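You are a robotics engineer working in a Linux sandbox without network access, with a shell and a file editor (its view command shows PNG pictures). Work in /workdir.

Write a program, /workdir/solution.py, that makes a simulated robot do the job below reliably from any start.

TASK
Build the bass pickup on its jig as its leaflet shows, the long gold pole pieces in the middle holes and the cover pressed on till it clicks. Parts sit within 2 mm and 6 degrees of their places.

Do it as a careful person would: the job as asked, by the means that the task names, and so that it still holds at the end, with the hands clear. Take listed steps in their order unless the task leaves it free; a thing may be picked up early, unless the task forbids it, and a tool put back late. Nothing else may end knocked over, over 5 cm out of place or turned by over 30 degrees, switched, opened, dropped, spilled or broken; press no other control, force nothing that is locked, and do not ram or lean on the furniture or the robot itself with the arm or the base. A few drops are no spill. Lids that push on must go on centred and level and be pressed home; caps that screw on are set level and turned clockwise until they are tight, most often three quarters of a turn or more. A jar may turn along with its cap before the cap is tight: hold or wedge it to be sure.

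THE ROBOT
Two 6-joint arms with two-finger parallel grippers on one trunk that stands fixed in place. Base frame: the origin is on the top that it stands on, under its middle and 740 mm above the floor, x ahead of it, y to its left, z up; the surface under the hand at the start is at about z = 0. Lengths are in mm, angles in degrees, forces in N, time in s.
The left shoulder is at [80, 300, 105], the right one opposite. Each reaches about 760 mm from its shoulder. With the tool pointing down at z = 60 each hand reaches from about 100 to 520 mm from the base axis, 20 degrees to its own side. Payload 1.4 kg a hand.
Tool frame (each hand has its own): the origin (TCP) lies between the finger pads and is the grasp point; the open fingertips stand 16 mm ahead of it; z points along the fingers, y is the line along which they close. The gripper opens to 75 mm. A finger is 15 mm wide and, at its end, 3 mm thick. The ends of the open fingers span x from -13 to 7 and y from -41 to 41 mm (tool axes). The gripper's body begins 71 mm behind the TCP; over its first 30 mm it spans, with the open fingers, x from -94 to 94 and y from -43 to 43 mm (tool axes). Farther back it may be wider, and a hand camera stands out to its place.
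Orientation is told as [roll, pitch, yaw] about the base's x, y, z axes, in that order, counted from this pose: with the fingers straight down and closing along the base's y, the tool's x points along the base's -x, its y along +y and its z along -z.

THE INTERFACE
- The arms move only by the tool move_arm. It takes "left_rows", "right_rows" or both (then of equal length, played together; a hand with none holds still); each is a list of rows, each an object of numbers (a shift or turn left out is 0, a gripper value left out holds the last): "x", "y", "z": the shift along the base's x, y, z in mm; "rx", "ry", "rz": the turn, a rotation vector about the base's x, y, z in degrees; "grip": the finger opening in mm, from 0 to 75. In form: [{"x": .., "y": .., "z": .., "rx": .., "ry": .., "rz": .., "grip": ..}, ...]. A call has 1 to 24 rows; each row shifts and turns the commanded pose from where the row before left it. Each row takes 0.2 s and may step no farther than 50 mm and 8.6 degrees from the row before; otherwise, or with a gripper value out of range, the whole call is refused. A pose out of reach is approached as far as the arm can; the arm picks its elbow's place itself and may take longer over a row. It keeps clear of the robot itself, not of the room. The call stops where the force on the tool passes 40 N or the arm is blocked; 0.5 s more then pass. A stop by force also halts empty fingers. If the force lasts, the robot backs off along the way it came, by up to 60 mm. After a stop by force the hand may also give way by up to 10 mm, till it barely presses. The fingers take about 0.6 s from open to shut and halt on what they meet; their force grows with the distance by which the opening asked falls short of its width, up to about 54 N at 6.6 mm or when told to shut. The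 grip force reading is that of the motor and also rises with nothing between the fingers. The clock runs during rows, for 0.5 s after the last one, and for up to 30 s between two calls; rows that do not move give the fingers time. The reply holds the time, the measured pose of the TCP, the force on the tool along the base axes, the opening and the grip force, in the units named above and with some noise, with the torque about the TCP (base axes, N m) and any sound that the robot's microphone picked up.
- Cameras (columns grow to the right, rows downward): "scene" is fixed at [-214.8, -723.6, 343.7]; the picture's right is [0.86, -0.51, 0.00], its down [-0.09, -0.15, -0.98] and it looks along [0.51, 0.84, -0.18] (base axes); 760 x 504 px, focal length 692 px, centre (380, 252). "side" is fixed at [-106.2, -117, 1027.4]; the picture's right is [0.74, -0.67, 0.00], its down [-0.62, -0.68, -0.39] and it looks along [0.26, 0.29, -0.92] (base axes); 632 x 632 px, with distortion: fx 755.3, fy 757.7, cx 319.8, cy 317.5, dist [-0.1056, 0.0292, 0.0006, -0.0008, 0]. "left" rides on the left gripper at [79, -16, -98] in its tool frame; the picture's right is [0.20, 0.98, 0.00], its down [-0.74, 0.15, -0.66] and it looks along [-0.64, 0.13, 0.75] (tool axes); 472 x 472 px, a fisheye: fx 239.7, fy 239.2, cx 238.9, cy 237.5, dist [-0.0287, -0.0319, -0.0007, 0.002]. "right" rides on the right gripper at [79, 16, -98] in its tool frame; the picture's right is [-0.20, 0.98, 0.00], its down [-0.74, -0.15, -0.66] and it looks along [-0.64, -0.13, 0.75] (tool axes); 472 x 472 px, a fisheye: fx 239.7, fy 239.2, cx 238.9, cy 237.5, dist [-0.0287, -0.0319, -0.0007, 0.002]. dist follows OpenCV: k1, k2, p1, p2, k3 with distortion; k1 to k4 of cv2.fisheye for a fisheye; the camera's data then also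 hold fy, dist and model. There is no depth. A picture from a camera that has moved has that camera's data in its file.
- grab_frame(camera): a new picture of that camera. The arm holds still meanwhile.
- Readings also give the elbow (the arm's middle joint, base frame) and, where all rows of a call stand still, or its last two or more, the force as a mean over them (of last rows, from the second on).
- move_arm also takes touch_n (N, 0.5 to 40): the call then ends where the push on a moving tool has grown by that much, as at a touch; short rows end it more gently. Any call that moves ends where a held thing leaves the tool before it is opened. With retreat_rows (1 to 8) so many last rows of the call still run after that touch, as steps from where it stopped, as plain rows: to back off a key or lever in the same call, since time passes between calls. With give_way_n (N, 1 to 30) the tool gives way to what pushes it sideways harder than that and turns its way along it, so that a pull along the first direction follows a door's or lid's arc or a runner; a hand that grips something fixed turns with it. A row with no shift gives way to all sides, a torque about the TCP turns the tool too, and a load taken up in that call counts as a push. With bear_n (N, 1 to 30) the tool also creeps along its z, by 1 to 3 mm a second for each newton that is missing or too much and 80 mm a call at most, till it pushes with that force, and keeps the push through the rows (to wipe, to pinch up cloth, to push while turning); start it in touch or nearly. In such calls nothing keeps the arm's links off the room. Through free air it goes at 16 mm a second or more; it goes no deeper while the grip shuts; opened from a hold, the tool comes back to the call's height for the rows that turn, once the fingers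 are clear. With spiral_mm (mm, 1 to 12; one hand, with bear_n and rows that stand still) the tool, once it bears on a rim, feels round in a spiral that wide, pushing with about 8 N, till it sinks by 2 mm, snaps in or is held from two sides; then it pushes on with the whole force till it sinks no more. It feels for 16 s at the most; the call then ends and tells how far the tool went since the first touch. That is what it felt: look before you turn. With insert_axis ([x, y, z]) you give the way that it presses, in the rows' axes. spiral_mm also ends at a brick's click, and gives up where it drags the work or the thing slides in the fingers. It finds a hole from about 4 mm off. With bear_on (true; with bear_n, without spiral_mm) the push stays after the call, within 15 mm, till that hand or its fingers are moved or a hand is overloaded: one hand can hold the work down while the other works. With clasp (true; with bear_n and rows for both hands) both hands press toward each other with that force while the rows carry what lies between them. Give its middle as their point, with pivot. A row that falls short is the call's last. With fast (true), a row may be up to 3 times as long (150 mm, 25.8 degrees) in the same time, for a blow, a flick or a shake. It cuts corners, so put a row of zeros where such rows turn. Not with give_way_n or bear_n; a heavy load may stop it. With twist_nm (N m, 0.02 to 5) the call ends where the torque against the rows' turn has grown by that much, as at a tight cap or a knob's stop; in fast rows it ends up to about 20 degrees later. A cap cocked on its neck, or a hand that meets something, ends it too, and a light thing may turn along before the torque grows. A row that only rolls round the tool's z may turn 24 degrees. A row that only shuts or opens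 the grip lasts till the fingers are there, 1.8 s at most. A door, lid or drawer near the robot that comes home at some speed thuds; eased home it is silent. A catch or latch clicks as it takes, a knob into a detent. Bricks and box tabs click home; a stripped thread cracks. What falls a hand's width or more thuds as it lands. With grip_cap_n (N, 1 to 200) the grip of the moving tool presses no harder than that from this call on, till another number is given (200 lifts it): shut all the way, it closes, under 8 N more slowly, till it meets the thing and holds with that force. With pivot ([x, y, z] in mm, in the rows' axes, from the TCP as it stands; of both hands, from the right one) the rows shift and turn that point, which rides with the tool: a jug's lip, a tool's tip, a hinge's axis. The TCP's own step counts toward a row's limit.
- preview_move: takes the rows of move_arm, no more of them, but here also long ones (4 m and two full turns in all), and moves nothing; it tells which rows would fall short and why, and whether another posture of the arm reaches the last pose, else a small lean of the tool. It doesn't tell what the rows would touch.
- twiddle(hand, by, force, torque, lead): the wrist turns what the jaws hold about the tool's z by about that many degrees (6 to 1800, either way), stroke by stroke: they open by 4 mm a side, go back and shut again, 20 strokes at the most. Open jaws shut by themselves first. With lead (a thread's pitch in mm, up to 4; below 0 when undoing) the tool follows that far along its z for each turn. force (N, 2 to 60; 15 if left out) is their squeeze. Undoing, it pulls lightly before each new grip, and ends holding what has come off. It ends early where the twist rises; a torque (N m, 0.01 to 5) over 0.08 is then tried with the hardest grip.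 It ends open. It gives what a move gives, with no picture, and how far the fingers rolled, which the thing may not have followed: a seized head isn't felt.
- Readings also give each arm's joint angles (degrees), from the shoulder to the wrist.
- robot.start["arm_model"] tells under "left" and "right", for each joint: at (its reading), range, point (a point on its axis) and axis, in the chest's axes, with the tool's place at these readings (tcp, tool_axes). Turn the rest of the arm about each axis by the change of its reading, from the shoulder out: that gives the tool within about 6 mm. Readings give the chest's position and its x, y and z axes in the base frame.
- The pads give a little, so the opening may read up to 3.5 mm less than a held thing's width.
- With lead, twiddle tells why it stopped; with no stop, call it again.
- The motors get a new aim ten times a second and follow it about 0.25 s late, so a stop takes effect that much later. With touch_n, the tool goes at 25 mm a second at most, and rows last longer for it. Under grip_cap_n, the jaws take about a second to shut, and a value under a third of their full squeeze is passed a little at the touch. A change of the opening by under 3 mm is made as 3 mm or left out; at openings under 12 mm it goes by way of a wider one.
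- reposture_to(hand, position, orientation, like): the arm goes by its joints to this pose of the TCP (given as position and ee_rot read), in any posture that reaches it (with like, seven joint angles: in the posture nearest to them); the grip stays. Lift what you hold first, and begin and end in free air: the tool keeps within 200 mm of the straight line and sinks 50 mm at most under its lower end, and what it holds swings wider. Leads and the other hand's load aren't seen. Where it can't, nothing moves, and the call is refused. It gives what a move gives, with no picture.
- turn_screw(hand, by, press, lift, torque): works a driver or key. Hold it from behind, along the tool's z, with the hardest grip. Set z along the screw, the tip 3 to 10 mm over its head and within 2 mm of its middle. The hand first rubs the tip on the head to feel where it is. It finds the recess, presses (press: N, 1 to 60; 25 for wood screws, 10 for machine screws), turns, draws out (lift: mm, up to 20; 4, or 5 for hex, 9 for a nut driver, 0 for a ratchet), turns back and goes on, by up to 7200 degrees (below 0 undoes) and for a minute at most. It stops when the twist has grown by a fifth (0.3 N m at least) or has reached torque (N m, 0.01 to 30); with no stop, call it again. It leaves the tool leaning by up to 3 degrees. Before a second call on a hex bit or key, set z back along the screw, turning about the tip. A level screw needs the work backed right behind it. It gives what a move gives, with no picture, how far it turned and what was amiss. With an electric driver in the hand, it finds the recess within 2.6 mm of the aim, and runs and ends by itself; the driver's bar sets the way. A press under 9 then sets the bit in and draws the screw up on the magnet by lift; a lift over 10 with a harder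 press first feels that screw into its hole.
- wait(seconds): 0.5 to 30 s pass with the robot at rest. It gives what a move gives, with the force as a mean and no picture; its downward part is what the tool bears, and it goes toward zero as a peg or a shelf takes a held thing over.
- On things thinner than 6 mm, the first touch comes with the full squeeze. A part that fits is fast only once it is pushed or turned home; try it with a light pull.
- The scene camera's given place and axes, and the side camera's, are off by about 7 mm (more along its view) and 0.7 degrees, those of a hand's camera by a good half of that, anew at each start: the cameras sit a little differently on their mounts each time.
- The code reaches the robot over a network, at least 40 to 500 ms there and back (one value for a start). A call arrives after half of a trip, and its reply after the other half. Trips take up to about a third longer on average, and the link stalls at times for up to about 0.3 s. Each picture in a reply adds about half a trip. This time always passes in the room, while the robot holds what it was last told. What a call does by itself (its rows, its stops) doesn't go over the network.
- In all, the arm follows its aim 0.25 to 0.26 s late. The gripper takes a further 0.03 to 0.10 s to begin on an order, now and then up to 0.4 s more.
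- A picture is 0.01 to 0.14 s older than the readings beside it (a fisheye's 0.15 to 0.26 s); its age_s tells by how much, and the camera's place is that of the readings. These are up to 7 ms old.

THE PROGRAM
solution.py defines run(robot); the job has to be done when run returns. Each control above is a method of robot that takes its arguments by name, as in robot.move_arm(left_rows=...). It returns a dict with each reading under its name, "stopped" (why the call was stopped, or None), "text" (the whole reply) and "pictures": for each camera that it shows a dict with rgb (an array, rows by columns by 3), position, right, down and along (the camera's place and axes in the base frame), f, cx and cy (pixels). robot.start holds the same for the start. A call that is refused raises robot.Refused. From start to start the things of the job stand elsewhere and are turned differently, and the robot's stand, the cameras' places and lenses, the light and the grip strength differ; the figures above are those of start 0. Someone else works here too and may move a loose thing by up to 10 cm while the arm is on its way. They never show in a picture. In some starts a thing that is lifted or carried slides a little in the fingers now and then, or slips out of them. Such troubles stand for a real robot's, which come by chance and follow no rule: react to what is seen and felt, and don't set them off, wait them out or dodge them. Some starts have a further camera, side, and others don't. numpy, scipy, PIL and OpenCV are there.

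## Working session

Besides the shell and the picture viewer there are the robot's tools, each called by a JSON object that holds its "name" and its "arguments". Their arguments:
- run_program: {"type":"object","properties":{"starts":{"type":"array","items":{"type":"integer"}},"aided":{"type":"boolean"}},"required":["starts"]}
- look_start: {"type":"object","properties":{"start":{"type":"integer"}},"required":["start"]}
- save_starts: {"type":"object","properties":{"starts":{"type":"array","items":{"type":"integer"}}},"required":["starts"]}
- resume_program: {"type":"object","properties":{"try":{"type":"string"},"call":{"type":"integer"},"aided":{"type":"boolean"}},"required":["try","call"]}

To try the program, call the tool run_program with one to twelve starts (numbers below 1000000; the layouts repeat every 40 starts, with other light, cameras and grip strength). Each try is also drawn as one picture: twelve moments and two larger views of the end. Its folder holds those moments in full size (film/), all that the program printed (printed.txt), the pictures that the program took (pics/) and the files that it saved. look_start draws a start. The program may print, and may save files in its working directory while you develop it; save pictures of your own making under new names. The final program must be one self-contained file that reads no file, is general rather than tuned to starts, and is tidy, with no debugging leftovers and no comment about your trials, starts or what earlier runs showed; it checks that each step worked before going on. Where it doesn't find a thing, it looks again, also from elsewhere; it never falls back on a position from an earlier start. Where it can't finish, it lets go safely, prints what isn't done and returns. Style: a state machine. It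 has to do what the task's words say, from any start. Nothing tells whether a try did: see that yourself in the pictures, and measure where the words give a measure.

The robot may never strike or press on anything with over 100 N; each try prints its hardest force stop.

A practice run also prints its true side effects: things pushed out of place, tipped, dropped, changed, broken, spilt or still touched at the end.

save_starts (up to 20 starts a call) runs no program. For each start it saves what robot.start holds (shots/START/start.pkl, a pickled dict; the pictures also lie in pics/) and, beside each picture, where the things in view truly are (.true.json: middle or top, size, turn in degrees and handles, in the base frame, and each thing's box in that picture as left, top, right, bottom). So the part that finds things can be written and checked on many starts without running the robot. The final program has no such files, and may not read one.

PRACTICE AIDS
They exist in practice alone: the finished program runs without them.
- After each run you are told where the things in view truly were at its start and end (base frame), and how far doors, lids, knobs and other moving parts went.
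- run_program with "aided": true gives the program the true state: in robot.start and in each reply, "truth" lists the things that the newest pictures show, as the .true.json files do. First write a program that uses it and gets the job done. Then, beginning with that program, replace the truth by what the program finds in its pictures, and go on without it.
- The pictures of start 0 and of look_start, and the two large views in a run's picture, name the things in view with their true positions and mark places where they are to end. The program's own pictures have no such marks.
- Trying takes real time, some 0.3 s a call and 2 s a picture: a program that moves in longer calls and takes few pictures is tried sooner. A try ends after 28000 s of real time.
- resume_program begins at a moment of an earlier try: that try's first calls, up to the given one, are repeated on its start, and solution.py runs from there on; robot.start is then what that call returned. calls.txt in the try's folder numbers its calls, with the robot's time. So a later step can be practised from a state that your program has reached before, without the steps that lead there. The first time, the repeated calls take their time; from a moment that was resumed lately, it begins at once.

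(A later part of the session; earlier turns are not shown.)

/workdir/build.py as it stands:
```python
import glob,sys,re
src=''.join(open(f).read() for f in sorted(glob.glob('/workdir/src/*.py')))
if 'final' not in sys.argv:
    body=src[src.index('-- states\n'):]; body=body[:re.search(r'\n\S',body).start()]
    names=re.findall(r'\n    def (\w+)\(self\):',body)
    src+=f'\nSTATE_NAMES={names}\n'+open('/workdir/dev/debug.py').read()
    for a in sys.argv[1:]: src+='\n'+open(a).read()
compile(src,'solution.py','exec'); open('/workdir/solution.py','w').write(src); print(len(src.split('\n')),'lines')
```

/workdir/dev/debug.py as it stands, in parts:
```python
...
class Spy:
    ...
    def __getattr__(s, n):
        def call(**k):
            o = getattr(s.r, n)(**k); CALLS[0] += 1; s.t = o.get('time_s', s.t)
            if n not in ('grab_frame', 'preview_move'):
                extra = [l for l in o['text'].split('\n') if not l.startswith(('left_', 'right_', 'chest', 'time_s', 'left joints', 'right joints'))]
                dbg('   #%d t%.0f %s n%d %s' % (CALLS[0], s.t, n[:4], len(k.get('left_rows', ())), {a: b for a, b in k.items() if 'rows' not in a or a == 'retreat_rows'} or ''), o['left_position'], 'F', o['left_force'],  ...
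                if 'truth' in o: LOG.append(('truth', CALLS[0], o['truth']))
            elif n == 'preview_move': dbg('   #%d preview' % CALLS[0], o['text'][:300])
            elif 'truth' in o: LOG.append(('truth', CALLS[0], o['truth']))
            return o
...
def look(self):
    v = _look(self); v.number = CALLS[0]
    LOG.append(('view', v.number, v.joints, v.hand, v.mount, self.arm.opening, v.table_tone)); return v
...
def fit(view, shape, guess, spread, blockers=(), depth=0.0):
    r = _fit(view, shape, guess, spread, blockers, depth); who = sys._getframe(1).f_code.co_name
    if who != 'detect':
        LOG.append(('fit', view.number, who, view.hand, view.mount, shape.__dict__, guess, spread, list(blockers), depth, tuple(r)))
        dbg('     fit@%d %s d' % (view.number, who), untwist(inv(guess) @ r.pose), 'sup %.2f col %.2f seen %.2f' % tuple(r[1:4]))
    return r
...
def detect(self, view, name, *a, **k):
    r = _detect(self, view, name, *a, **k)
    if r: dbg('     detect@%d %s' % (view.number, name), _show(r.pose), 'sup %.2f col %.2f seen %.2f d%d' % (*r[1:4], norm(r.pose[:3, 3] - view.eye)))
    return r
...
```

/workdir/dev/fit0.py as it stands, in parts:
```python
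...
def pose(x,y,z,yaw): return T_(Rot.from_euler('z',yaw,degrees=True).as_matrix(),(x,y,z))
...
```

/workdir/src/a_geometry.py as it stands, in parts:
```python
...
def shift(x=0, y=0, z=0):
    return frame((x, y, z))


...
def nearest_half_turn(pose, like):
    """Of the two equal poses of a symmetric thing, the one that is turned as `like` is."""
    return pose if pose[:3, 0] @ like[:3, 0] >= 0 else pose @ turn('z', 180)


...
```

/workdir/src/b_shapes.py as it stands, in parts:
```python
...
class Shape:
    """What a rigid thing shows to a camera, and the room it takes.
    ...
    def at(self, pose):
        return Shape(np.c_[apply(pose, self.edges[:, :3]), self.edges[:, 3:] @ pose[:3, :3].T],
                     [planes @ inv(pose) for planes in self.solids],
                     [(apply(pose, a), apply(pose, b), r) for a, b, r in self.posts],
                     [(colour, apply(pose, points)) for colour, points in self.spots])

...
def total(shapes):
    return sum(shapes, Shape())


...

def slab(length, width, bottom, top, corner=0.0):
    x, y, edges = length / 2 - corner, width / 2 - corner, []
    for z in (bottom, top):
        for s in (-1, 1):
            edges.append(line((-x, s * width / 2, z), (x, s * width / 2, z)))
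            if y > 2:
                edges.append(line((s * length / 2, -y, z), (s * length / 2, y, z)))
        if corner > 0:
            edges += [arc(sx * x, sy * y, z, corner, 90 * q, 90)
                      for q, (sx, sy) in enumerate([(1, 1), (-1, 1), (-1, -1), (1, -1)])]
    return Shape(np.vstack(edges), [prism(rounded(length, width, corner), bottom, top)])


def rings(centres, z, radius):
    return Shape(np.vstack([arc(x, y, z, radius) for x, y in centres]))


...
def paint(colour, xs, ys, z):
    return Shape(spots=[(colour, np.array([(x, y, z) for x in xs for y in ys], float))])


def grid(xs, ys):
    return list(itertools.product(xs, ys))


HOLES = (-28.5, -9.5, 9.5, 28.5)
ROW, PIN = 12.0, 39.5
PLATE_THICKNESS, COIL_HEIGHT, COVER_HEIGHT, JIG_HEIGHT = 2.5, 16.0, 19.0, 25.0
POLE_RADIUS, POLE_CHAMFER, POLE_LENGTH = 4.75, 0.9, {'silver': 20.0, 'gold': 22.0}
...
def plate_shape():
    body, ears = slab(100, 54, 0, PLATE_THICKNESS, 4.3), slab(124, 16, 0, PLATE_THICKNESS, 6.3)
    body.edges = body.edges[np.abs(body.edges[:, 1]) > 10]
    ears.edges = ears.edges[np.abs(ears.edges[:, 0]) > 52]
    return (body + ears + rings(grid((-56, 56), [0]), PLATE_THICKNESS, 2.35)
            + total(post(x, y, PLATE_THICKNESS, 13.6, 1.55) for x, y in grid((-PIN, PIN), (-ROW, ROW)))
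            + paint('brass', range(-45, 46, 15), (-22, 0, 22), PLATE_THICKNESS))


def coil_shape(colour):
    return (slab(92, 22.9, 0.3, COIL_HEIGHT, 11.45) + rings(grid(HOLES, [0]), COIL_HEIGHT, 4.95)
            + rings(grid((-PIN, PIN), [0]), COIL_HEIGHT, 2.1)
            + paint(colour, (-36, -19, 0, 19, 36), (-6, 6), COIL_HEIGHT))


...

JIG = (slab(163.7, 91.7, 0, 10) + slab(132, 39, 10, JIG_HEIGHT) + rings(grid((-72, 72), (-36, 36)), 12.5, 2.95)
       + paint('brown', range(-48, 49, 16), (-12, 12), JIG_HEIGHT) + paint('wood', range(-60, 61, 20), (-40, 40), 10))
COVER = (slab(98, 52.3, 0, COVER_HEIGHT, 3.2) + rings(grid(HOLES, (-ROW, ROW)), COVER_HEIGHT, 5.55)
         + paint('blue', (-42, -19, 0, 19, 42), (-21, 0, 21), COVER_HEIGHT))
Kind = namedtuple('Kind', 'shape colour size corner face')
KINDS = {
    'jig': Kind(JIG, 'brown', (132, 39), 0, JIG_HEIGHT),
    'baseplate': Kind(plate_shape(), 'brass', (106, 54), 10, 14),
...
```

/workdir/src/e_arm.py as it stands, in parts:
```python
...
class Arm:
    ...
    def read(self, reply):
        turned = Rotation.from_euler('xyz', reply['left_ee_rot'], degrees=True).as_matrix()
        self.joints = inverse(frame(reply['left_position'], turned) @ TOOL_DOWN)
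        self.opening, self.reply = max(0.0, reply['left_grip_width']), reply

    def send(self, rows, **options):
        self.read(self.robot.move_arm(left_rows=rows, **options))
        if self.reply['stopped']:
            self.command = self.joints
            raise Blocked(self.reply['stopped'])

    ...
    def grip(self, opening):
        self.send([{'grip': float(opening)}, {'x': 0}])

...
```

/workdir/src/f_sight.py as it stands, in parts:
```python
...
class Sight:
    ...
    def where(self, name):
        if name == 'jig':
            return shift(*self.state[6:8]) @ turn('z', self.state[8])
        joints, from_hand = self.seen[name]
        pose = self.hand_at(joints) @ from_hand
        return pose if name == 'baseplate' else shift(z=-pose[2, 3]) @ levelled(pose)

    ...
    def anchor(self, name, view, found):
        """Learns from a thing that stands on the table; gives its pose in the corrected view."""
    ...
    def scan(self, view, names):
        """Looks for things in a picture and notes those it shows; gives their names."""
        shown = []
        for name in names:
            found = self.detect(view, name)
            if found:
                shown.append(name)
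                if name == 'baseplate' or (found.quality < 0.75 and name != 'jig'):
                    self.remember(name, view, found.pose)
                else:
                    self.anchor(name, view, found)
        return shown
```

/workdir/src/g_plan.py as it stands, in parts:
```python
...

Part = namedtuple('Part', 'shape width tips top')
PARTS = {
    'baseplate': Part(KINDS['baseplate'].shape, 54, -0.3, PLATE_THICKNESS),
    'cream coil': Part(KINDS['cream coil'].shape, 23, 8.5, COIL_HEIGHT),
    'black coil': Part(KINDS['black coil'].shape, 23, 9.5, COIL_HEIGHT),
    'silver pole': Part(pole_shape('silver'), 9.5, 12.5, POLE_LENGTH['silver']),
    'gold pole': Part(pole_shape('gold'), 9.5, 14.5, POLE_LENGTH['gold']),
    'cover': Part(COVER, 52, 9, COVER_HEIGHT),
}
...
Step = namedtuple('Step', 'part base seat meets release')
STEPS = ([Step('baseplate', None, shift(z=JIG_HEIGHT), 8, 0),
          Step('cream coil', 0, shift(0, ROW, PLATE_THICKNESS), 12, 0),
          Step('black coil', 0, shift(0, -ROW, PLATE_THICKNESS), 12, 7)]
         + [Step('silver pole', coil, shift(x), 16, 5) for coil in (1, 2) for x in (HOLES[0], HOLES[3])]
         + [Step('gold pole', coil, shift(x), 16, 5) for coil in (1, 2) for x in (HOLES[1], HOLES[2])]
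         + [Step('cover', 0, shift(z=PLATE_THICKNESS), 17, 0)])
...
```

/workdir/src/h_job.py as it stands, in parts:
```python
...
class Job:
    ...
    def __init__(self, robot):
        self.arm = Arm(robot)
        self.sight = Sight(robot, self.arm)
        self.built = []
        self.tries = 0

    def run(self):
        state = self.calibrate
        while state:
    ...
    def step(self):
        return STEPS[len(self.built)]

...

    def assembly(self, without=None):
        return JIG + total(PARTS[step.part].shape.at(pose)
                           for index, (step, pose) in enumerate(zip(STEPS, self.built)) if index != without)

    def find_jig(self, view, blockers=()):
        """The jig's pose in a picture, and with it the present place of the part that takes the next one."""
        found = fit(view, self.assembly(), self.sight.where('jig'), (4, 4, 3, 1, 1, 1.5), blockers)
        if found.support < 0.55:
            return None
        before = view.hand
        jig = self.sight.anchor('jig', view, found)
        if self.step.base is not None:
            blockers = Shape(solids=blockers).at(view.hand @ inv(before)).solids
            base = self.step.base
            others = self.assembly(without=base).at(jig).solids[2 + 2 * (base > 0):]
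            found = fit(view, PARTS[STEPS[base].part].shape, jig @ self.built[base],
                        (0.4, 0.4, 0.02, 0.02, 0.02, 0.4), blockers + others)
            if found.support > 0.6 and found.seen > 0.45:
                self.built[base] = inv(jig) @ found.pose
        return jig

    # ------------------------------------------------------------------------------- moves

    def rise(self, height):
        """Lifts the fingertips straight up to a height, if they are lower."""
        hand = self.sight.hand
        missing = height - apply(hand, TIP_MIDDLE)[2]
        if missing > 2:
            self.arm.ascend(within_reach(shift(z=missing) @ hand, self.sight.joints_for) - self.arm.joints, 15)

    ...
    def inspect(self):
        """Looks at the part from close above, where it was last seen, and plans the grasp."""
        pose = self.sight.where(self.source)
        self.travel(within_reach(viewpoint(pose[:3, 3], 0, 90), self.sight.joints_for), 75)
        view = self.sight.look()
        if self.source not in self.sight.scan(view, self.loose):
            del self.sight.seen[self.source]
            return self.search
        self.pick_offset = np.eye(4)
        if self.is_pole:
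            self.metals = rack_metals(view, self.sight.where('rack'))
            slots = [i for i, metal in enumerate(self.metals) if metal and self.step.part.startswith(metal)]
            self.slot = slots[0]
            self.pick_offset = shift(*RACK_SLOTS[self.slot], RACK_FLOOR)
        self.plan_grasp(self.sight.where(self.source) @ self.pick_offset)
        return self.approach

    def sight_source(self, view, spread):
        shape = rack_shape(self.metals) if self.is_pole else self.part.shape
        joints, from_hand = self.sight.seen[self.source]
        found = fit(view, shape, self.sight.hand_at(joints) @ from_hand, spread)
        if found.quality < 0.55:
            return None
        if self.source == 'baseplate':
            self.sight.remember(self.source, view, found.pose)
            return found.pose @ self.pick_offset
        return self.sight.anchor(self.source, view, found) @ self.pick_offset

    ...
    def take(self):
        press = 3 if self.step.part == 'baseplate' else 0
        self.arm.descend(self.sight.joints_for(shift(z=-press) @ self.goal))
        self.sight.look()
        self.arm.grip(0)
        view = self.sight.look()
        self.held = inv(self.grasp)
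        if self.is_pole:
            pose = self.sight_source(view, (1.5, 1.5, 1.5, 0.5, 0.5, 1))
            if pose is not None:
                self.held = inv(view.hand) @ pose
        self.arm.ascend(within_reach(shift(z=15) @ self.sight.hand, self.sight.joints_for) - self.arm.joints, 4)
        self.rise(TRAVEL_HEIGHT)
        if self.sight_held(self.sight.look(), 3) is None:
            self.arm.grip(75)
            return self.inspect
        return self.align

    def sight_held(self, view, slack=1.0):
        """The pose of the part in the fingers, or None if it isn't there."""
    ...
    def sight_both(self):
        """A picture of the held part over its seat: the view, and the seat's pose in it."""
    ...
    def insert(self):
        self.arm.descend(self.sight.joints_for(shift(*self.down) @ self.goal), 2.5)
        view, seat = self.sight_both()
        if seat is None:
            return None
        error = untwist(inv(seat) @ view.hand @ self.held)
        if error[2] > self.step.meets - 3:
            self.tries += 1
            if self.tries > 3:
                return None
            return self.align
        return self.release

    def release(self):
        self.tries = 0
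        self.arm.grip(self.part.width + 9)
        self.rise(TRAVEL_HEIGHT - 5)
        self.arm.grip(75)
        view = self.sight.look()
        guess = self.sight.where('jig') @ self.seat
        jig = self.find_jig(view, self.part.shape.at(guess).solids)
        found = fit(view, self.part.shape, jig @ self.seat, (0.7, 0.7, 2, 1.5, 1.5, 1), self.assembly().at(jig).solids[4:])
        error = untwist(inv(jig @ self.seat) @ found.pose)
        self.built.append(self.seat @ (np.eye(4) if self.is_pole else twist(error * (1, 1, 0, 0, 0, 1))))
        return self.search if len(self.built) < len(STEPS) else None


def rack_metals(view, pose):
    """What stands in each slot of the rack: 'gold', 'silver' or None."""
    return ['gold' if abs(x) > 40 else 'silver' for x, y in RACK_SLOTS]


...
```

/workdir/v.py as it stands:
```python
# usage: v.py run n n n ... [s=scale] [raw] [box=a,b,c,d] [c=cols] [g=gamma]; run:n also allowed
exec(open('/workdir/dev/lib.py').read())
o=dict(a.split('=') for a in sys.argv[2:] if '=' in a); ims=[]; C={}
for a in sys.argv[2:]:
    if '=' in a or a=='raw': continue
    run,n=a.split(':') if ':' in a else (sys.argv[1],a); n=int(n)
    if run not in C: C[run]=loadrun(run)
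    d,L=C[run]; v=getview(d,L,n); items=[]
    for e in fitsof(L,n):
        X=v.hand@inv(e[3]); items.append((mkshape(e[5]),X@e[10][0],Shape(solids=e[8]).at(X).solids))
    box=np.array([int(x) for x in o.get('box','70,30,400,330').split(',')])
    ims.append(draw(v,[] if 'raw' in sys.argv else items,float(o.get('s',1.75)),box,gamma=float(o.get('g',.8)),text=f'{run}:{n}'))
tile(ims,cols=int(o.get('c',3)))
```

View /workdir/pics/a.png

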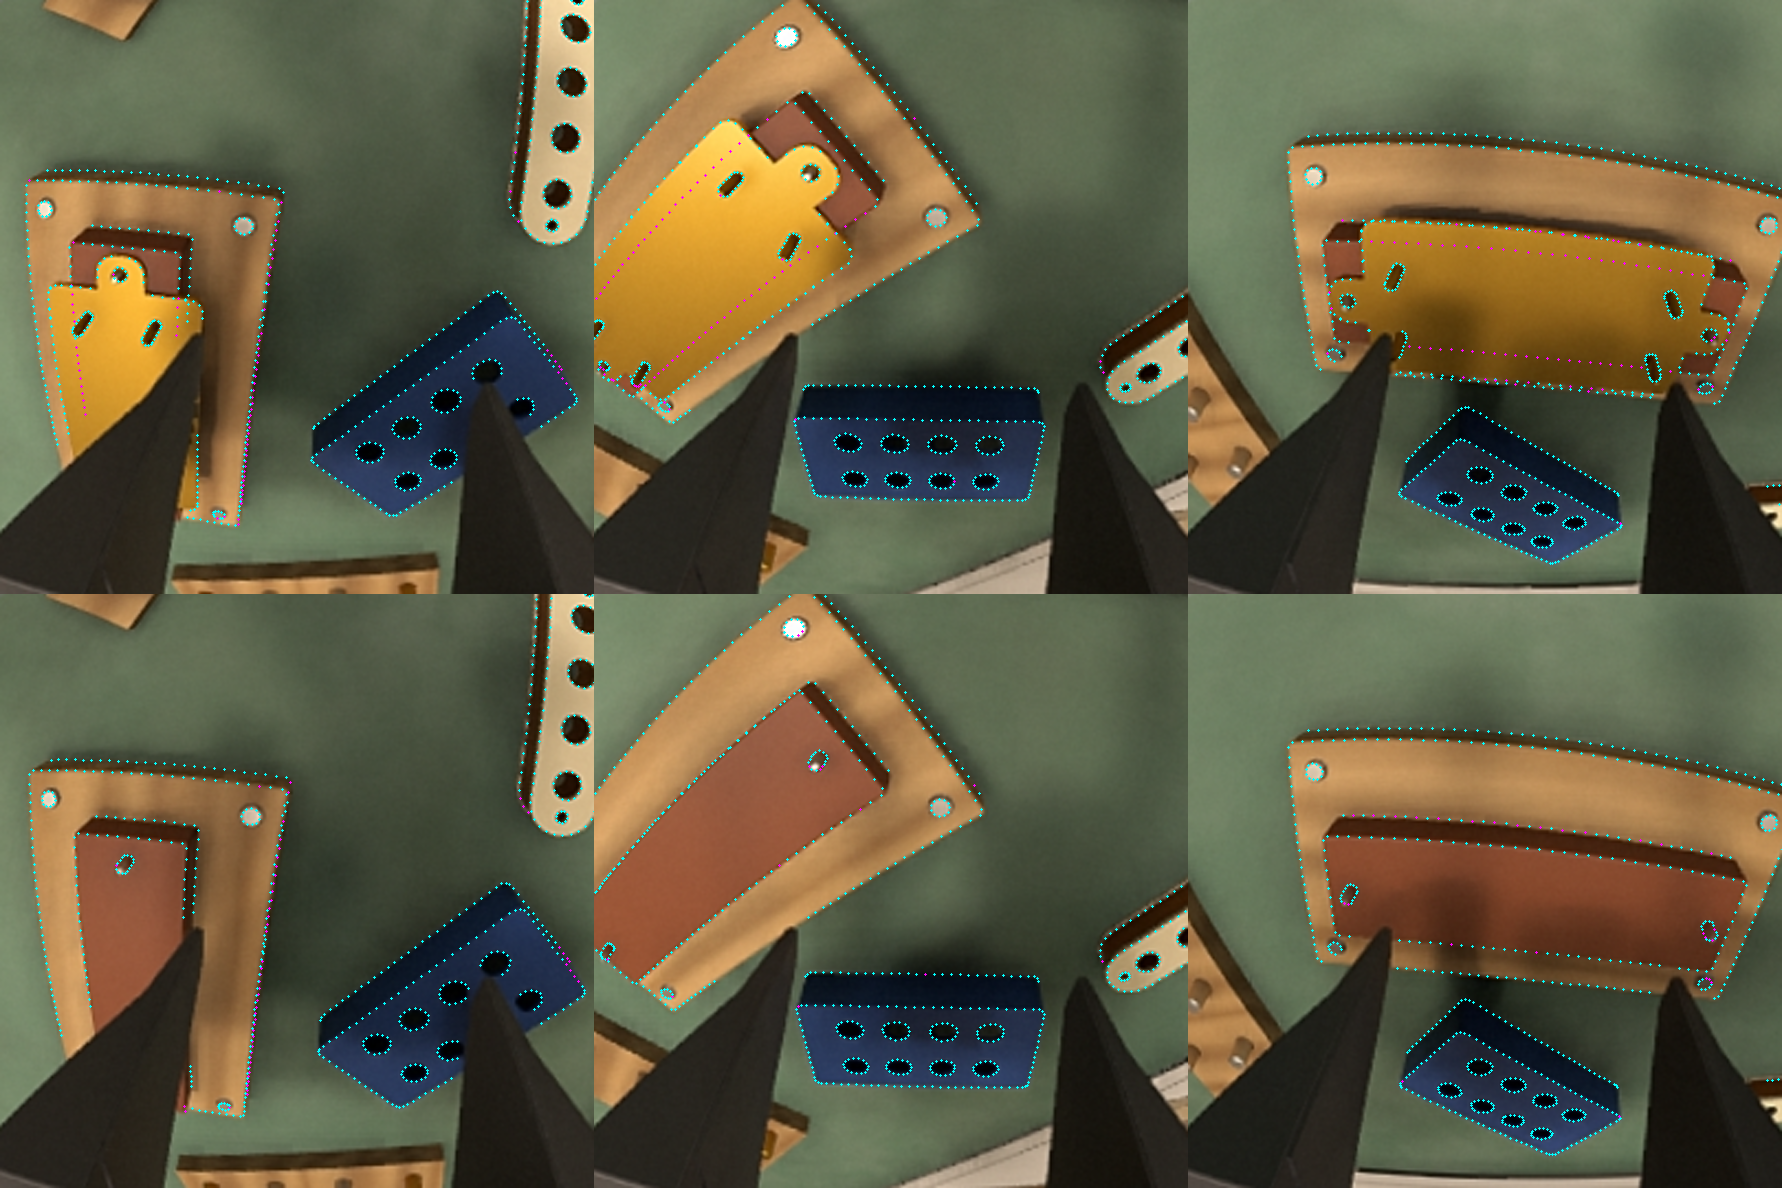

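```bash
cd /workdir && python - <<'EOF'
import re
p='src/b_shapes.py'; s=open(p).read()
s=s.replace('''def slab(length, width, bottom, top, corner=0.0):
    x, y, edges = length / 2 - corner, width / 2 - corner, []
    for z in (bottom, top):''','''def slab(length, width, bottom, top, corner=0.0, shows_foot=True):
    x, y, edges = length / 2 - corner, width / 2 - corner, []
    for z in (bottom, top) if shows_foot else (top,):''')
s=s.replace("= 2.5, 16.0, 19.0, 25.0","= 2.7, 16.0, 19.0, 28.1")
s=s.replace("body, ears = slab(100, 54, 0, PLATE_THICKNESS, 4.3), slab(124, 16, 0, PLATE_THICKNESS, 6.3)",
 "body = slab(100, 54.2, 0, PLATE_THICKNESS, 4.3, shows_foot=False)\n    ears = slab(124, 15.9, 0, PLATE_THICKNESS, 6.2, shows_foot=False)")
s=s.replace("PLATE_THICKNESS, 2.35)","PLATE_THICKNESS, 2.4)").replace("PLATE_THICKNESS, 13.6, 1.55)","PLATE_THICKNESS, 11.9, 1.8)")
s=s.replace('''    return (slab(92, 22.9, 0.3, COIL_HEIGHT, 11.45) + rings(grid(HOLES, [0]), COIL_HEIGHT, 4.95)
''','''    return (slab(92, 23, 0, COIL_HEIGHT, 11.5, shows_foot=False) + rings(grid(HOLES, [0]), COIL_HEIGHT, 4.9)
''')
s=s.replace('''JIG = (slab(163.7, 91.7, 0, 10) + slab(132, 39, 10, JIG_HEIGHT) + rings(grid((-72, 72), (-36, 36)), 12.5, 2.95)
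       + paint('brown', range(-48, 49, 16), (-12, 12), JIG_HEIGHT) + paint('wood', range(-60, 61, 20), (-40, 40), 10))''',
'''JIG = (slab(159.2, 89, 0.2, 13.3) + slab(127.5, 37.5, 13.3, JIG_HEIGHT) + rings(grid((-70, 70), (-35, 35)), 15.8, 2.75)
       + paint('brown', range(-48, 49, 16), (-12, 12), JIG_HEIGHT) + paint('wood', range(-60, 61, 20), (-39, 39), 13.3))''')
s=s.replace("Kind(JIG, 'brown', (132, 39)","Kind(JIG, 'brown', (128, 38)").replace("COVER_HEIGHT, 5.55)","COVER_HEIGHT, 5.5)")
open(p,'w').write(s)

p='src/g_plan.py'; s=open(p).read()
s=s.replace("Part = namedtuple('Part', 'shape width tips top')","Part = namedtuple('Part', 'shape length width tips top')")
s=s.replace(".shape, 54, -0.3",".shape, 112, 54, -0.3").replace(".shape, 23, ",".shape, 79, 23, ").replace("'), 9.5, ","'), 0, 9.5, ").replace("COVER, 52,","COVER, 90, 52,")
s=s.replace("shift(z=JIG_HEIGHT), 8, 0)","shift(z=JIG_HEIGHT), 6.5, 0)")
open(p,'w').write(s)

p='src/h_job.py'; s=open(p).read()
a=s.index("    def find_jig"); b=s.index("    # ------------------------------------------------------------------------------- moves")
s=s[:a]+'''    def find_jig(self, view, blockers=()):
        """The jig's pose in a picture, and with it the present place of the part that takes the next one."""
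        found = fit(view, self.assembly(), self.sight.where('jig'), (4, 4, 3, 1, 1, 1.5), blockers)
        if found.support < 0.55:
            return None
        before = view.hand
        jig = self.sight.anchor('jig', view, found)
        base = self.step.base
        if base is not None:
            blockers = Shape(solids=blockers).at(view.hand @ inv(before)) + self.fitted(base + 1).at(jig)
            found = fit(view, PARTS[STEPS[base].part].shape, jig @ self.built[base],
                        (0.4, 0.4, 0.02, 0.02, 0.02, 0.4), blockers.solids)
            if found.support > 0.6 and found.seen > 0.45:
                self.built[base] = inv(jig) @ found.pose
        return jig

'''+s[b:]
a=s.index("    def assembly"); b=s.index("    def find_jig")
s=s[:a]+'''    def fitted(self, first=0):
        return total(PARTS[step.part].shape.at(pose) for step, pose in zip(STEPS[first:], self.built[first:]))

    def assembly(self):
        return JIG + self.fitted()

'''+s[b:]
s=s.replace("if found.quality < 0.55:","if found.support < 0.55:")
s=s.replace('''        if self.sight_held(self.sight.look(), 3) is None:
            self.arm.grip(75)
            return self.inspect
''','''        if self.sight_held(self.sight.look(), 3) is None:
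            return None
''')
s=s.replace('''        self.built.append(self.seat @''','''        if self.is_pole:
            self.metals[self.slot] = None
        self.built.append(self.seat @''')
s=s.replace("            self.metals = rack_metals(view, self.sight.where('rack'))\n","")
s=s.replace("        self.tries = 0\n\n    def run","        self.tries = 0\n        self.metals = rack_metals(None, None)\n\n    def run")
s=s.replace("self.assembly().at(jig).solids[4:])","self.fitted(1).at(jig).solids)")
s=s.replace('''        return self.release

    def release''','''        if self.step.part == 'cover':
            self.arm.send([{'x': 0}] * 10, bear_n=25)
            self.sight_both()
        return self.release

    def release''')
open(p,'w').write(s)

p='src/f_sight.py'; s=open(p).read()
s=s.replace('''            found = self.detect(view, name)
            if found:''','''            found = self.detect(view, name)
            if found and name == 'rack' and norm(found.pose[:2, 3] - self.state[6:8]) < 90:
                continue
            if found:
                if name in self.seen and name != 'jig':
                    if norm(found.pose[:3, 3] - view.eye) > 280:
                        continue
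                    found = found._replace(pose=nearest_half_turn(found.pose, self.where(name)))''')
open(p,'w').write(s)
p='dev/debug.py'; s=open(p).read()
s=s.replace("'left joints', 'right joints'","'left joints', 'right joints', 'left_joint', 'right_joint'")
open(p,'w').write(s)
EOF
python build.py
```

```text
1191 lines
```

{"name": "run_program", "arguments": {"starts": [1,13]}}

```text
start 1: the program ran to its end; ended at 183 s after 109 calls; force stops 0; side effects: bp coil0 is still touched; picture: runs/011_start1/film.png
truly, at the start (base frame, mm): brass baseplate middle [212.0, 317.0, 17.0], turned 150.0 degrees; black coil middle [109.0, 20.0, 8.0], turned 84.0 degrees; cream coil middle [381.0, 241.0, 8.0], turned -79.0 degrees; short silver pole piece middle [339.0, -75.0, 16.0], turned -73.0 degrees; long gold pole piece middle [403.0, -11.0, 17.0], turned -73.0 degrees; long gold pole piece middle [288.0, -47.0, 17.0], turned -73.0 degrees; short silver pole piece middle [377.0, -63.0, 16.0], turned -73.0 degrees; short silver pole piece middle [365.0, -23.0, 16.0], turned -73.0 degrees; long gold pole piece middle [301.0, -87.0, 17.0], turned -73.0 degrees; long gold pole piece middle [415.0, -51.0, 17.0], turned -73.0 degrees; short silver pole piece middle [326.0, -35.0, 16.0], turned -73.0 degrees; blue pickup cover middle [380.0, 114.0, 9.0], turned -124.0 degrees; cream pickup ring middle [385.0, -292.0, 18.0], turned -90.0 degrees; ribbed parts board middle [430.0, -250.0, 7.0], turned -90.0 degrees; cream pickup ring middle [385.0, -208.0, 18.0], turned -90.0 degrees; white pickguard middle [481.0, -248.0, 16.0], turned -90.0 degrees
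truly, at the end (base frame, mm): brass baseplate middle [260.0, 110.0, 35.0], turned 90.0 degrees; black coil middle [250.0, 110.0, 63.0], turned 90.0 degrees; cream coil middle [271.0, 110.0, 39.0], turned -90.0 degrees; short silver pole piece middle [339.0, -75.0, 16.0], turned -73.0 degrees; long gold pole piece middle [403.0, -11.0, 17.0], turned -73.0 degrees; long gold pole piece middle [288.0, -47.0, 17.0], turned -73.0 degrees; short silver pole piece middle [377.0, -63.0, 16.0], turned -73.0 degrees; short silver pole piece middle [365.0, -23.0, 16.0], turned -73.0 degrees; long gold pole piece middle [301.0, -87.0, 17.0], turned -73.0 degrees; long gold pole piece middle [415.0, -51.0, 17.0], turned -73.0 degrees; short silver pole piece middle [326.0, -35.0, 16.0], turned -73.0 degrees; blue pickup cover middle [380.0, 114.0, 9.0], turned -124.0 degrees; cream pickup ring middle [385.0, -292.0, 18.0], turned -90.0 degrees; ribbed parts board middle [430.0, -250.0, 7.0], turned -90.0 degrees; cream pickup ring middle [385.0, -208.0, 18.0], turned -90.0 degrees; white pickguard middle [481.0, -248.0, 16.0], turned -90.0 degrees
built 2 calls 109 sim 183 real 178

start 13: the program ran to its end; ended at 365 s after 261 calls; force stops 0; side effects: none; picture: runs/011_start13/film.png
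truly, at the start (base frame, mm): brass baseplate middle [176.0, 175.0, 7.0], turned 89.0 degrees; black coil middle [330.0, 498.0, 8.0], turned -12.0 degrees; cream coil middle [113.0, 424.0, 8.0], turned -3.0 degrees; short silver pole piece middle [322.0, 117.0, 16.0], turned -76.0 degrees; long gold pole piece middle [390.0, 176.0, 17.0], turned -76.0 degrees; long gold pole piece middle [274.0, 148.0, 17.0], turned -76.0 degrees; short silver pole piece middle [361.0, 126.0, 16.0], turned -76.0 degrees; short silver pole piece middle [351.0, 167.0, 16.0], turned -76.0 degrees; long gold pole piece middle [284.0, 107.0, 17.0], turned -76.0 degrees; long gold pole piece middle [400.0, 136.0, 17.0], turned -76.0 degrees; short silver pole piece middle [313.0, 158.0, 16.0], turned -76.0 degrees; blue pickup cover middle [395.0, 303.0, 9.0], turned -76.0 degrees; bass pickup leaflet middle [584.0, 293.0, 133.0], turned -93.0 degrees; pole piece holder middle [337.0, 142.0, 6.0], turned -76.0 degrees; cream pickup ring middle [385.0, -92.0, 18.0], turned -90.0 degrees; preamp battery middle [275.0, -125.0, 9.0], turned 0.0 degrees
truly, at the end (base frame, mm): brass baseplate middle [260.0, 310.0, 35.0], turned -90.0 degrees; black coil middle [248.0, 310.0, 39.0], turned 90.0 degrees; cream coil middle [273.0, 310.0, 39.0], turned 90.0 degrees; short silver pole piece middle [272.0, 339.0, 40.0], turned -45.0 degrees; long gold pole piece middle [390.0, 176.0, 17.0], turned -76.0 degrees; long gold pole piece middle [274.0, 148.0, 17.0], turned -76.0 degrees; short silver pole piece middle [362.0, 126.0, 16.0], turned -76.0 degrees; short silver pole piece middle [352.0, 167.0, 16.0], turned -76.0 degrees; long gold pole piece middle [284.0, 107.0, 17.0], turned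 -76.0 degrees; long gold pole piece middle [401.0, 135.0, 17.0], turned -76.0 degrees; short silver pole piece middle [273.0, 282.0, 40.0], turned -45.0 degrees; blue pickup cover middle [395.0, 303.0, 9.0], turned -76.0 degrees; pole piece holder middle [337.0, 142.0, 6.0], turned -76.0 degrees; cream pickup ring middle [385.0, -8.0, 18.0], turned -90.0 degrees; gold pickup middle [275.0, 15.0, 10.0], turned -90.0 degrees; ribbed parts board middle [430.0, -50.0, 7.0], turned -90.0 degrees
built 5 calls 261 sim 365 real 350
```

```bash
cd /workdir && cat > lg.sh <<'EOF'
#!/bin/bash
# lg.sh run from to [pattern] : compact log between call numbers
awk -v a=$2 -v b=$3 '/^   #/{n=substr($1,2)+0} /@[0-9]+/{match($0,/@[0-9]+/); n=substr($0,RSTART+1,RLENGTH-1)+0} n>=a&&n<=b' runs/*$1/log.txt | sed -E 's/ off \[.*//; s/ +/ /g; s/\[ /[/g; s/ lag \[.*//; s/\.00//g' | grep -E "${4:-.}" | cut -c1-170
EOF
chmod +x lg.sh; ./lg.sh 011_start1 48 120 'STATE [air]|error|find_jig|held|release|#' | grep -v "STATE sight_both" | head -120
```

```text
 #48 t86 move n2 [261.1, 112.0, 93.5] F [2.1, -0.2, -3.8] g 74.8 0.1 
 fit@49 find_jig d [-0.68 0.36 0.73 -0.01 -0.13 0] sup 0.90 col 1 seen 0.68
 fit@49 release d [-0.31 0.25 0.37 0.02 -0.14 -0.27] sup 0.83 col 1 seen 1
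 >release error [-0.31 0.25 0.37 0.02 -0.14 -0.27]
STATE inspect 1
 #50 t88 move n3 [262.0, 112.0, 103.3] F [2.6, -2.3, -0.8] g 74.8 0.0 
 #51 t93 move n23 [378.5, 245.5, 109.2] F [-1.3, 1.1, 1.4] g 74.8 0.0 
STATE approach 1
 #53 t99 move n18 [382.4, 241.3, 59.6] F [0.8, 0.6, 3.5] g 35.6 0.1 
 >approach error [2.77 -1.98 22.05 0.08 0.57 0.26]
 #55 t102 move n8 [379.6, 242.7, 37.5] F [0.4, 1.0, 3.0] g 35.6 0.1 
 >approach error [0.68 0.44 -0.32 -0.21 0.17 -0.19]
 #57 t104 move n7 [380.6, 243.0, 23.9] F [0.2, 0.6, 3.7] g 35.6 0.0 
 #59 t106 move n2 [380.4, 243.1, 23.7] F [0.0, 0.3, 5.2] g 21.9 59.4 
 #61 t108 move n7 [379.9, 243.7, 34.6] F [0.2, 0.7, -5.6] g 21.9 58.7 
 #62 t110 move n7 [382.8, 243.3, 92.5] F [0.9, 0.6, -4.1] g 21.9 58.7 
 fit@63 sight_held d [0.49 0.11 -0.62 0.12 0.37 -0.10] sup 0.96 col 0.36 seen 0.83
STATE align 1
 #64 t112 move n3 [383.3, 242.5, 93.9] F [-1.4, 1.0, -4.8] g 21.9 59.2 
 #65 t116 move n15 [271.6, 119.9, 74.9] F [2.4, 0.1, 1.9] g 21.9 59.2 
 fit@66 sight_held d [0.03 -0.01 0.03 -0.04 -0.01 -0.08] sup 0.96 col 0.02 seen 0.83
 fit@66 find_jig d [3.03 1.82 0.82 0.49 -0.72 0.20] sup 0.98 col 1 seen 0.59
 fit@66 find_jig d [-0.03 -0.06 0 -0 -0 -0.08] sup 0.96 col 1 seen 0.41
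 >align error [4.55 1.77 3.16 1.04 -1.44 -0.22]
 #67 t119 move n8 [273.8, 115.1, 74.3] F [0.0, 0.1, 3.3] g 21.9 59.3 
 fit@68 sight_held d [0.05 0 0.05 -0.06 -0.05 -0.01] sup 0.98 col 0.01 seen 0.83
 fit@68 find_jig d [0.99 0.37 0.45 0.15 -0.37 0.15] sup 0.96 col 1 seen 0.62
 fit@68 find_jig d [-0.01 -0.03 0 -0 -0 -0.03] sup 0.94 col 1 seen 0.45
 >align error [-1.06 -1.14 2.96 -0.62 0.24 0.16]
 #69 t122 move n8 [272.8, 115.2, 71.7] F [0.9, 0.7, 2.6] g 21.9 58.8 
 fit@70 sight_held d [0.01 -0 0.03 -0.03 0 0.01] sup 0.97 col 0.01 seen 0.83
 fit@70 find_jig d [0.51 0.05 0.26 0.04 -0.25 0.12] sup 0.96 col 1 seen 0.61
 fit@70 find_jig d [-0.01 -0.03 0 -0 -0 -0.03] sup 0.97 col 1 seen 0.42
 >align error [-0.35 0.09 0.17 -0.42 0.17 -0.25]
STATE insert 1
 #71 t125 move n10 [272.1, 115.6, 56.1] F [1.8, -0.2, 6.1] g 21.9 58.9 
 fit@72 sight_held d [0.01 -0.01 -0 -0.01 -0.04 -0] sup 0.98 col 0.01 seen 0.83
 fit@72 find_jig d [0.29 -0.04 0.13 0.55 -0.09 0.11] sup 0.95 col 1 seen 0.61
 fit@72 find_jig d [0.04 -0.07 0 -0 -0 -0.03] sup 0.98 col 1 seen 0.42
 >insert error [0.19 0.42 0.13 0.13 0.01 -0.03]
STATE release 1
 #73 t127 move n2 [272.1, 115.9, 55.5] F [1.0, 1.9, 3.2] g 31.9 0.0 
 #74 t129 move n6 [273.3, 114.8, 89.0] F [1.4, -0.3, -4.4] g 31.9 0.1 
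 #75 t130 move n2 [272.9, 115.1, 89.7] F [1.8, -0.3, -3.3] g 75.1 0.0 
 fit@76 find_jig d [-1.64 -1.06 0.98 0.04 0.12 -0] sup 0.92 col 0.82 seen 0.77
 fit@76 find_jig d [0.04 -0.03 0 -0 -0 0.04] sup 0.91 col 0.68 seen 0.62
 fit@76 release d [-0.06 -0.24 -0.33 0.10 -0.14 -0.01] sup 0.98 col 0.35 seen 1
 >release error [-0.06 -0.24 -0.33 0.10 -0.14 -0.01]
STATE inspect 2
 #77 t132 move n3 [273.6, 114.5, 95.7] F [0.0, 1.0, -2.9] g 75.1 0.0 
 #78 t136 move n16 [115.2, 28.9, 107.4] F [0.5, 1.5, 3.3] g 75.1 0.0 
STATE approach 2
 #80 t140 move n12 [114.9, 28.0, 61.9] F [2.0, 0.8, 3.5] g 35.9 0.1 
 >approach error [0.42 -0.97 18.59 0.05 0.30 0.11]
 #82 t143 move n8 [112.3, 28.5, 44.0] F [1.8, 0.0, 3.3] g 35.9 0.0 
 >approach error [-0.13 1.65 0.95 0.25 -0.41 -0.04]
 #84 t146 move n8 [114.2, 29.3, 39.2] F [0.7, 1.0, 2.5] g 35.9 0.1 
 >approach error [-1.12 -0.17 -4.01 0.07 -0.06 -0.12]
 #86 t148 move n9 [113.7, 25.8, 44.4] F [0.2, -0.5, 3.0] g 35.9 0.0 
 >approach error [2.66 -0.26 1.16 0.02 0.47 -0.09]
 #88 t151 move n8 [113.1, 31.3, 40.6] F [0.7, -1.5, 1.6] g 35.9 0.2 
 >approach error [-2.76 0.82 -2.98 -0.21 -0.43 -0.03]
 #90 t154 move n9 [115.7, 26.0, 45.5] F [1.3, -0.8, 3.2] g 35.9 0.1 
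 >approach error [2.16 -1.94 2.24 0.46 0.41 0.27]
 #92 t157 move n8 [113.1, 28.3, 44.1] F [1.9, 0.0, 2.5] g 35.9 0.0 
STATE inspect 2
 #93 t159 move n7 [111.8, 28.7, 101.1] F [1.5, 0.0, -4.5] g 35.9 0.0 
 #94 t162 move n12 [114.0, 31.2, 108.1] F [1.8, 0.1, 3.2] g 75.1 0.0 
STATE approach 2
 #96 t166 move n12 [113.7, 28.8, 66.3] F [0.8, -0.1, 3.3] g 35.9 0.1 
 >approach error [-0.04 0.18 23.46 0.22 0.49 0.49]
 #98 t169 move n8 [113.0, 28.3, 41.8] F [1.4, 0.2, 3.5] g 35.9 0.0 
 >approach error [-0.16 0.94 -0.85 0.46 -0.10 -0.51]
 #100 t172 move n7 [113.1, 28.1, 28.5] F [0.1, 0.5, 3.7] g 35.9 0.0 
 #102 t173 move n2 [113.2, 28.1, 28.3] F [0.8, -1.2, 5.4] g 21.9 59.1 
 #104 t176 move n7 [113.7, 27.1, 40.2] F [0.6, 0.3, -4.7] g 21.9 59.3 
 #105 t178 move n7 [114.5, 25.9, 96.5] F [0.7, -0.9, -5.0] g 21.9 58.9 
 fit@106 sight_held d [0.50 0.15 1.57 0.13 0.18 -0.18] sup 0.66 col 1 seen 0.83
STATE align 2
 #107 t180 move n3 [114.5, 24.3, 99.4] F [1.3, 1.7, -3.8] g 21.9 58.8 
 #108 t183 move n14 [250.9, 116.3, 79.9] F [-0.1, 1.5, 3.4] g 21.9 59.2 
 fit@109 sight_held d [0.28 0.12 0.36 -0.20 -0.16 -0.01] sup 0.50 col 1 seen 0.84
```

```bash
cd /workdir && awk '/#8[0-9] |#9[0-2] /{print; getline; print}' runs/011_start1/log.txt | grep arrive | cut -c1-200; ./lg.sh 011_start13 120 270 'STATE [air]|error|release' | head -90;  python v.py 011_start1 106 109 76 011_start13:261 
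```

```text
     arrive q [ 81.00  14.00 104.00  64.00  90.00 -14.00] miss [-0.15 -0.24 -0.09  0.09 -0.01  0.05] lag [ 0.68  1.14  1.12 -1.38  0.99  0.71]
     arrive q [ 81.00  15.00 107.00  60.00  90.00 -14.00] miss [ 0.44 -0.02 -0.07  0.22  0.20  0.19] lag [ 0.24  1.16  1.19 -1.61  0.79  0.51]
     arrive q [ 81.00  15.00 107.00  60.00  90.00 -14.00] miss [-0.03  0.26  0.59 -0.65  0.15 -0.02] lag [ 0.26  0.90  0.60 -0.96  0.64  0.53]
     arrive q [ 81.00  15.00 107.00  60.00  90.00 -14.00] miss [ 0.00  0.09 -0.50  0.05 -0.21 -0.11] lag [ 0.26  0.81  1.10 -1.01  0.85  0.64]
     arrive q [ 81.00  15.00 107.00  60.00  90.00 -14.00] miss [-0.01 -0.03  0.81 -0.30 -0.10  0.03] lag [ 0.27  0.84  0.29 -0.71  0.95  0.61]
     arrive q [ 81.00  15.00 107.00  60.00  90.00 -14.00] miss [-0.25 -0.05 -0.51  0.05  0.06 -0.10] lag [ 0.52  0.89  0.80 -0.76  0.89  0.72]
     arrive q [ 81.00  15.00 107.00  60.00  89.00 -14.00] miss [ 0.16 -0.06 -0.13  0.24 -0.01  0.12] lag [ 0.37  0.95  0.94 -1.00  0.90  0.60]
STATE align 2
 >align error [-5.57 -1.89 5.64 -0.31 0.62 -0.15]
 >align error [-2.83 -0.37 0.27 0.03 0.07 0.04]
 >align error [-1.22 -1.04 -1.07 0.01 0.17 -0.21]
 >align error [-0.26 -1.46 -1.88 -0.18 -0 -0.29]
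 >align error [-2.23 1.40 1.59 0.46 -0.06 0.29]
 >align error [-1.54 0.11 0.10 -0.19 0.03 -0.12]
 >align error [-1.79 0.94 0.04 0.28 0.15 -0.14]
 >align error [-2.75 0.05 -0.57 -0.09 0.03 -0.03]
STATE insert 2
 >insert error [-1.61 0.20 12.74 -0.32 -0.08 -0.12]
STATE align 2
 >align error [-1.15 -0.38 9.76 0.21 0.01 0.02]
 >align error [-1.16 -0.85 -2.06 -0.01 -0.11 -0.06]
 >align error [-1.69 0.09 0.29 0.08 -0.04 0.08]
 >align error [-2.19 -0.69 0.82 0.24 -0.03 0.03]
 >align error [-0.81 -1.13 -0.85 -0.47 -0.12 -0.06]
 >align error [-2.03 -1.84 -0.66 -0.45 -0.09 -0.35]
 >align error [-2.34 -0.26 0.97 0.25 0.01 0.13]
 >align error [-1.56 1.04 1.23 0.20 0.06 0.12]
STATE insert 2
 >insert error [-0.31 0.22 6.82 0.25 0.22 -0.42]
STATE release 2
 fit@168 release d [-0.05 -0.41 0.05 0.52 -0.11 0.18] sup 0.95 col 1 seen 0.89
 >release error [-0.05 -0.41 0.05 0.52 -0.11 0.18]
STATE inspect 3
STATE approach 3
 >approach error [0.68 -0.71 18.35 1.03 -1.95 -0.08]
 >approach error [-2.31 -2.64 -7.69 0.43 -0.37 -0.14]
 >approach error [1.87 0.88 1.76 -0.03 0.20 -0.04]
 >approach error [-2 0.07 -1.65 -0.32 -0.21 -0.27]
 >approach error [1.40 -1.08 3.15 -0.53 0.57 -0.11]
 >approach error [-0.16 -0.12 1 0.22 -0 0.06]
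STATE align 3
 >align error [0.66 -2.61 9.68 -1.45 -1.37 0.05]
 >align error [-0.25 0.38 -0.19 -0.21 0.26 -0.07]
STATE insert 3
 >insert error [-0.23 0.33 5.04 -0.12 0.32 -0.04]
STATE release 3
 fit@202 release d [0.10 -0.12 -0.60 0.16 0.13 0] sup 1 col 1 seen 0.30
 >release error [0.10 -0.12 -0.60 0.16 0.13 0]
STATE inspect 4
STATE approach 4
 >approach error [1.55 0.29 20.96 1.50 -2.09 -0.28]
 >approach error [-1.37 -3.68 -7.29 0.38 -0.41 0.37]
 >approach error [1.04 0.19 1.99 -0.57 1.05 -0.16]
STATE align 4
 >align error [1.32 -1.34 11.69 -0.85 -0.74 -0.33]
 >align error [1.03 -0.28 -1.47 -0.33 -0.18 0.08]
 >align error [0.09 0.48 -0.67 -0.06 0.07 0.19]
 >align error [0.75 -0.31 0.27 -0.12 0.18 -0.19]
 >align error [1.27 0.53 -0.78 0.08 0.37 -0.19]
 >align error [1.07 0.50 -0.78 0.24 0.09 -0.06]
 >align error [0.62 0.47 0.21 0.08 -0.08 0.18]
 >align error [1.03 1.35 0.95 -0.10 0 -0.10]
STATE insert 4
 >insert error [0.48 0.11 5.28 0.19 0.02 -0]
STATE release 4
 fit@241 release d [0.07 -0.09 -0.45 0.12 0.08 0] sup 1 col 1 seen 0.30
 >release error [0.07 -0.09 -0.45 0.12 0.08 0]
STATE inspect 5
STATE approach 5
 >approach error [1.45 -2.18 20.48 0.56 -1.32 -0.36]
 >approach error [-2.68 -2.28 -6.22 0.11 -1.34 0.02]
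 >approach error [1.51 1.17 -2.17 0.17 -0.31 -0.12]
 >approach error [-0.79 -2 -0.06 -0.21 0.23 0.06]
 >approach error [-0.84 -0.15 0.88 -0.29 0.20 -0.25]
```

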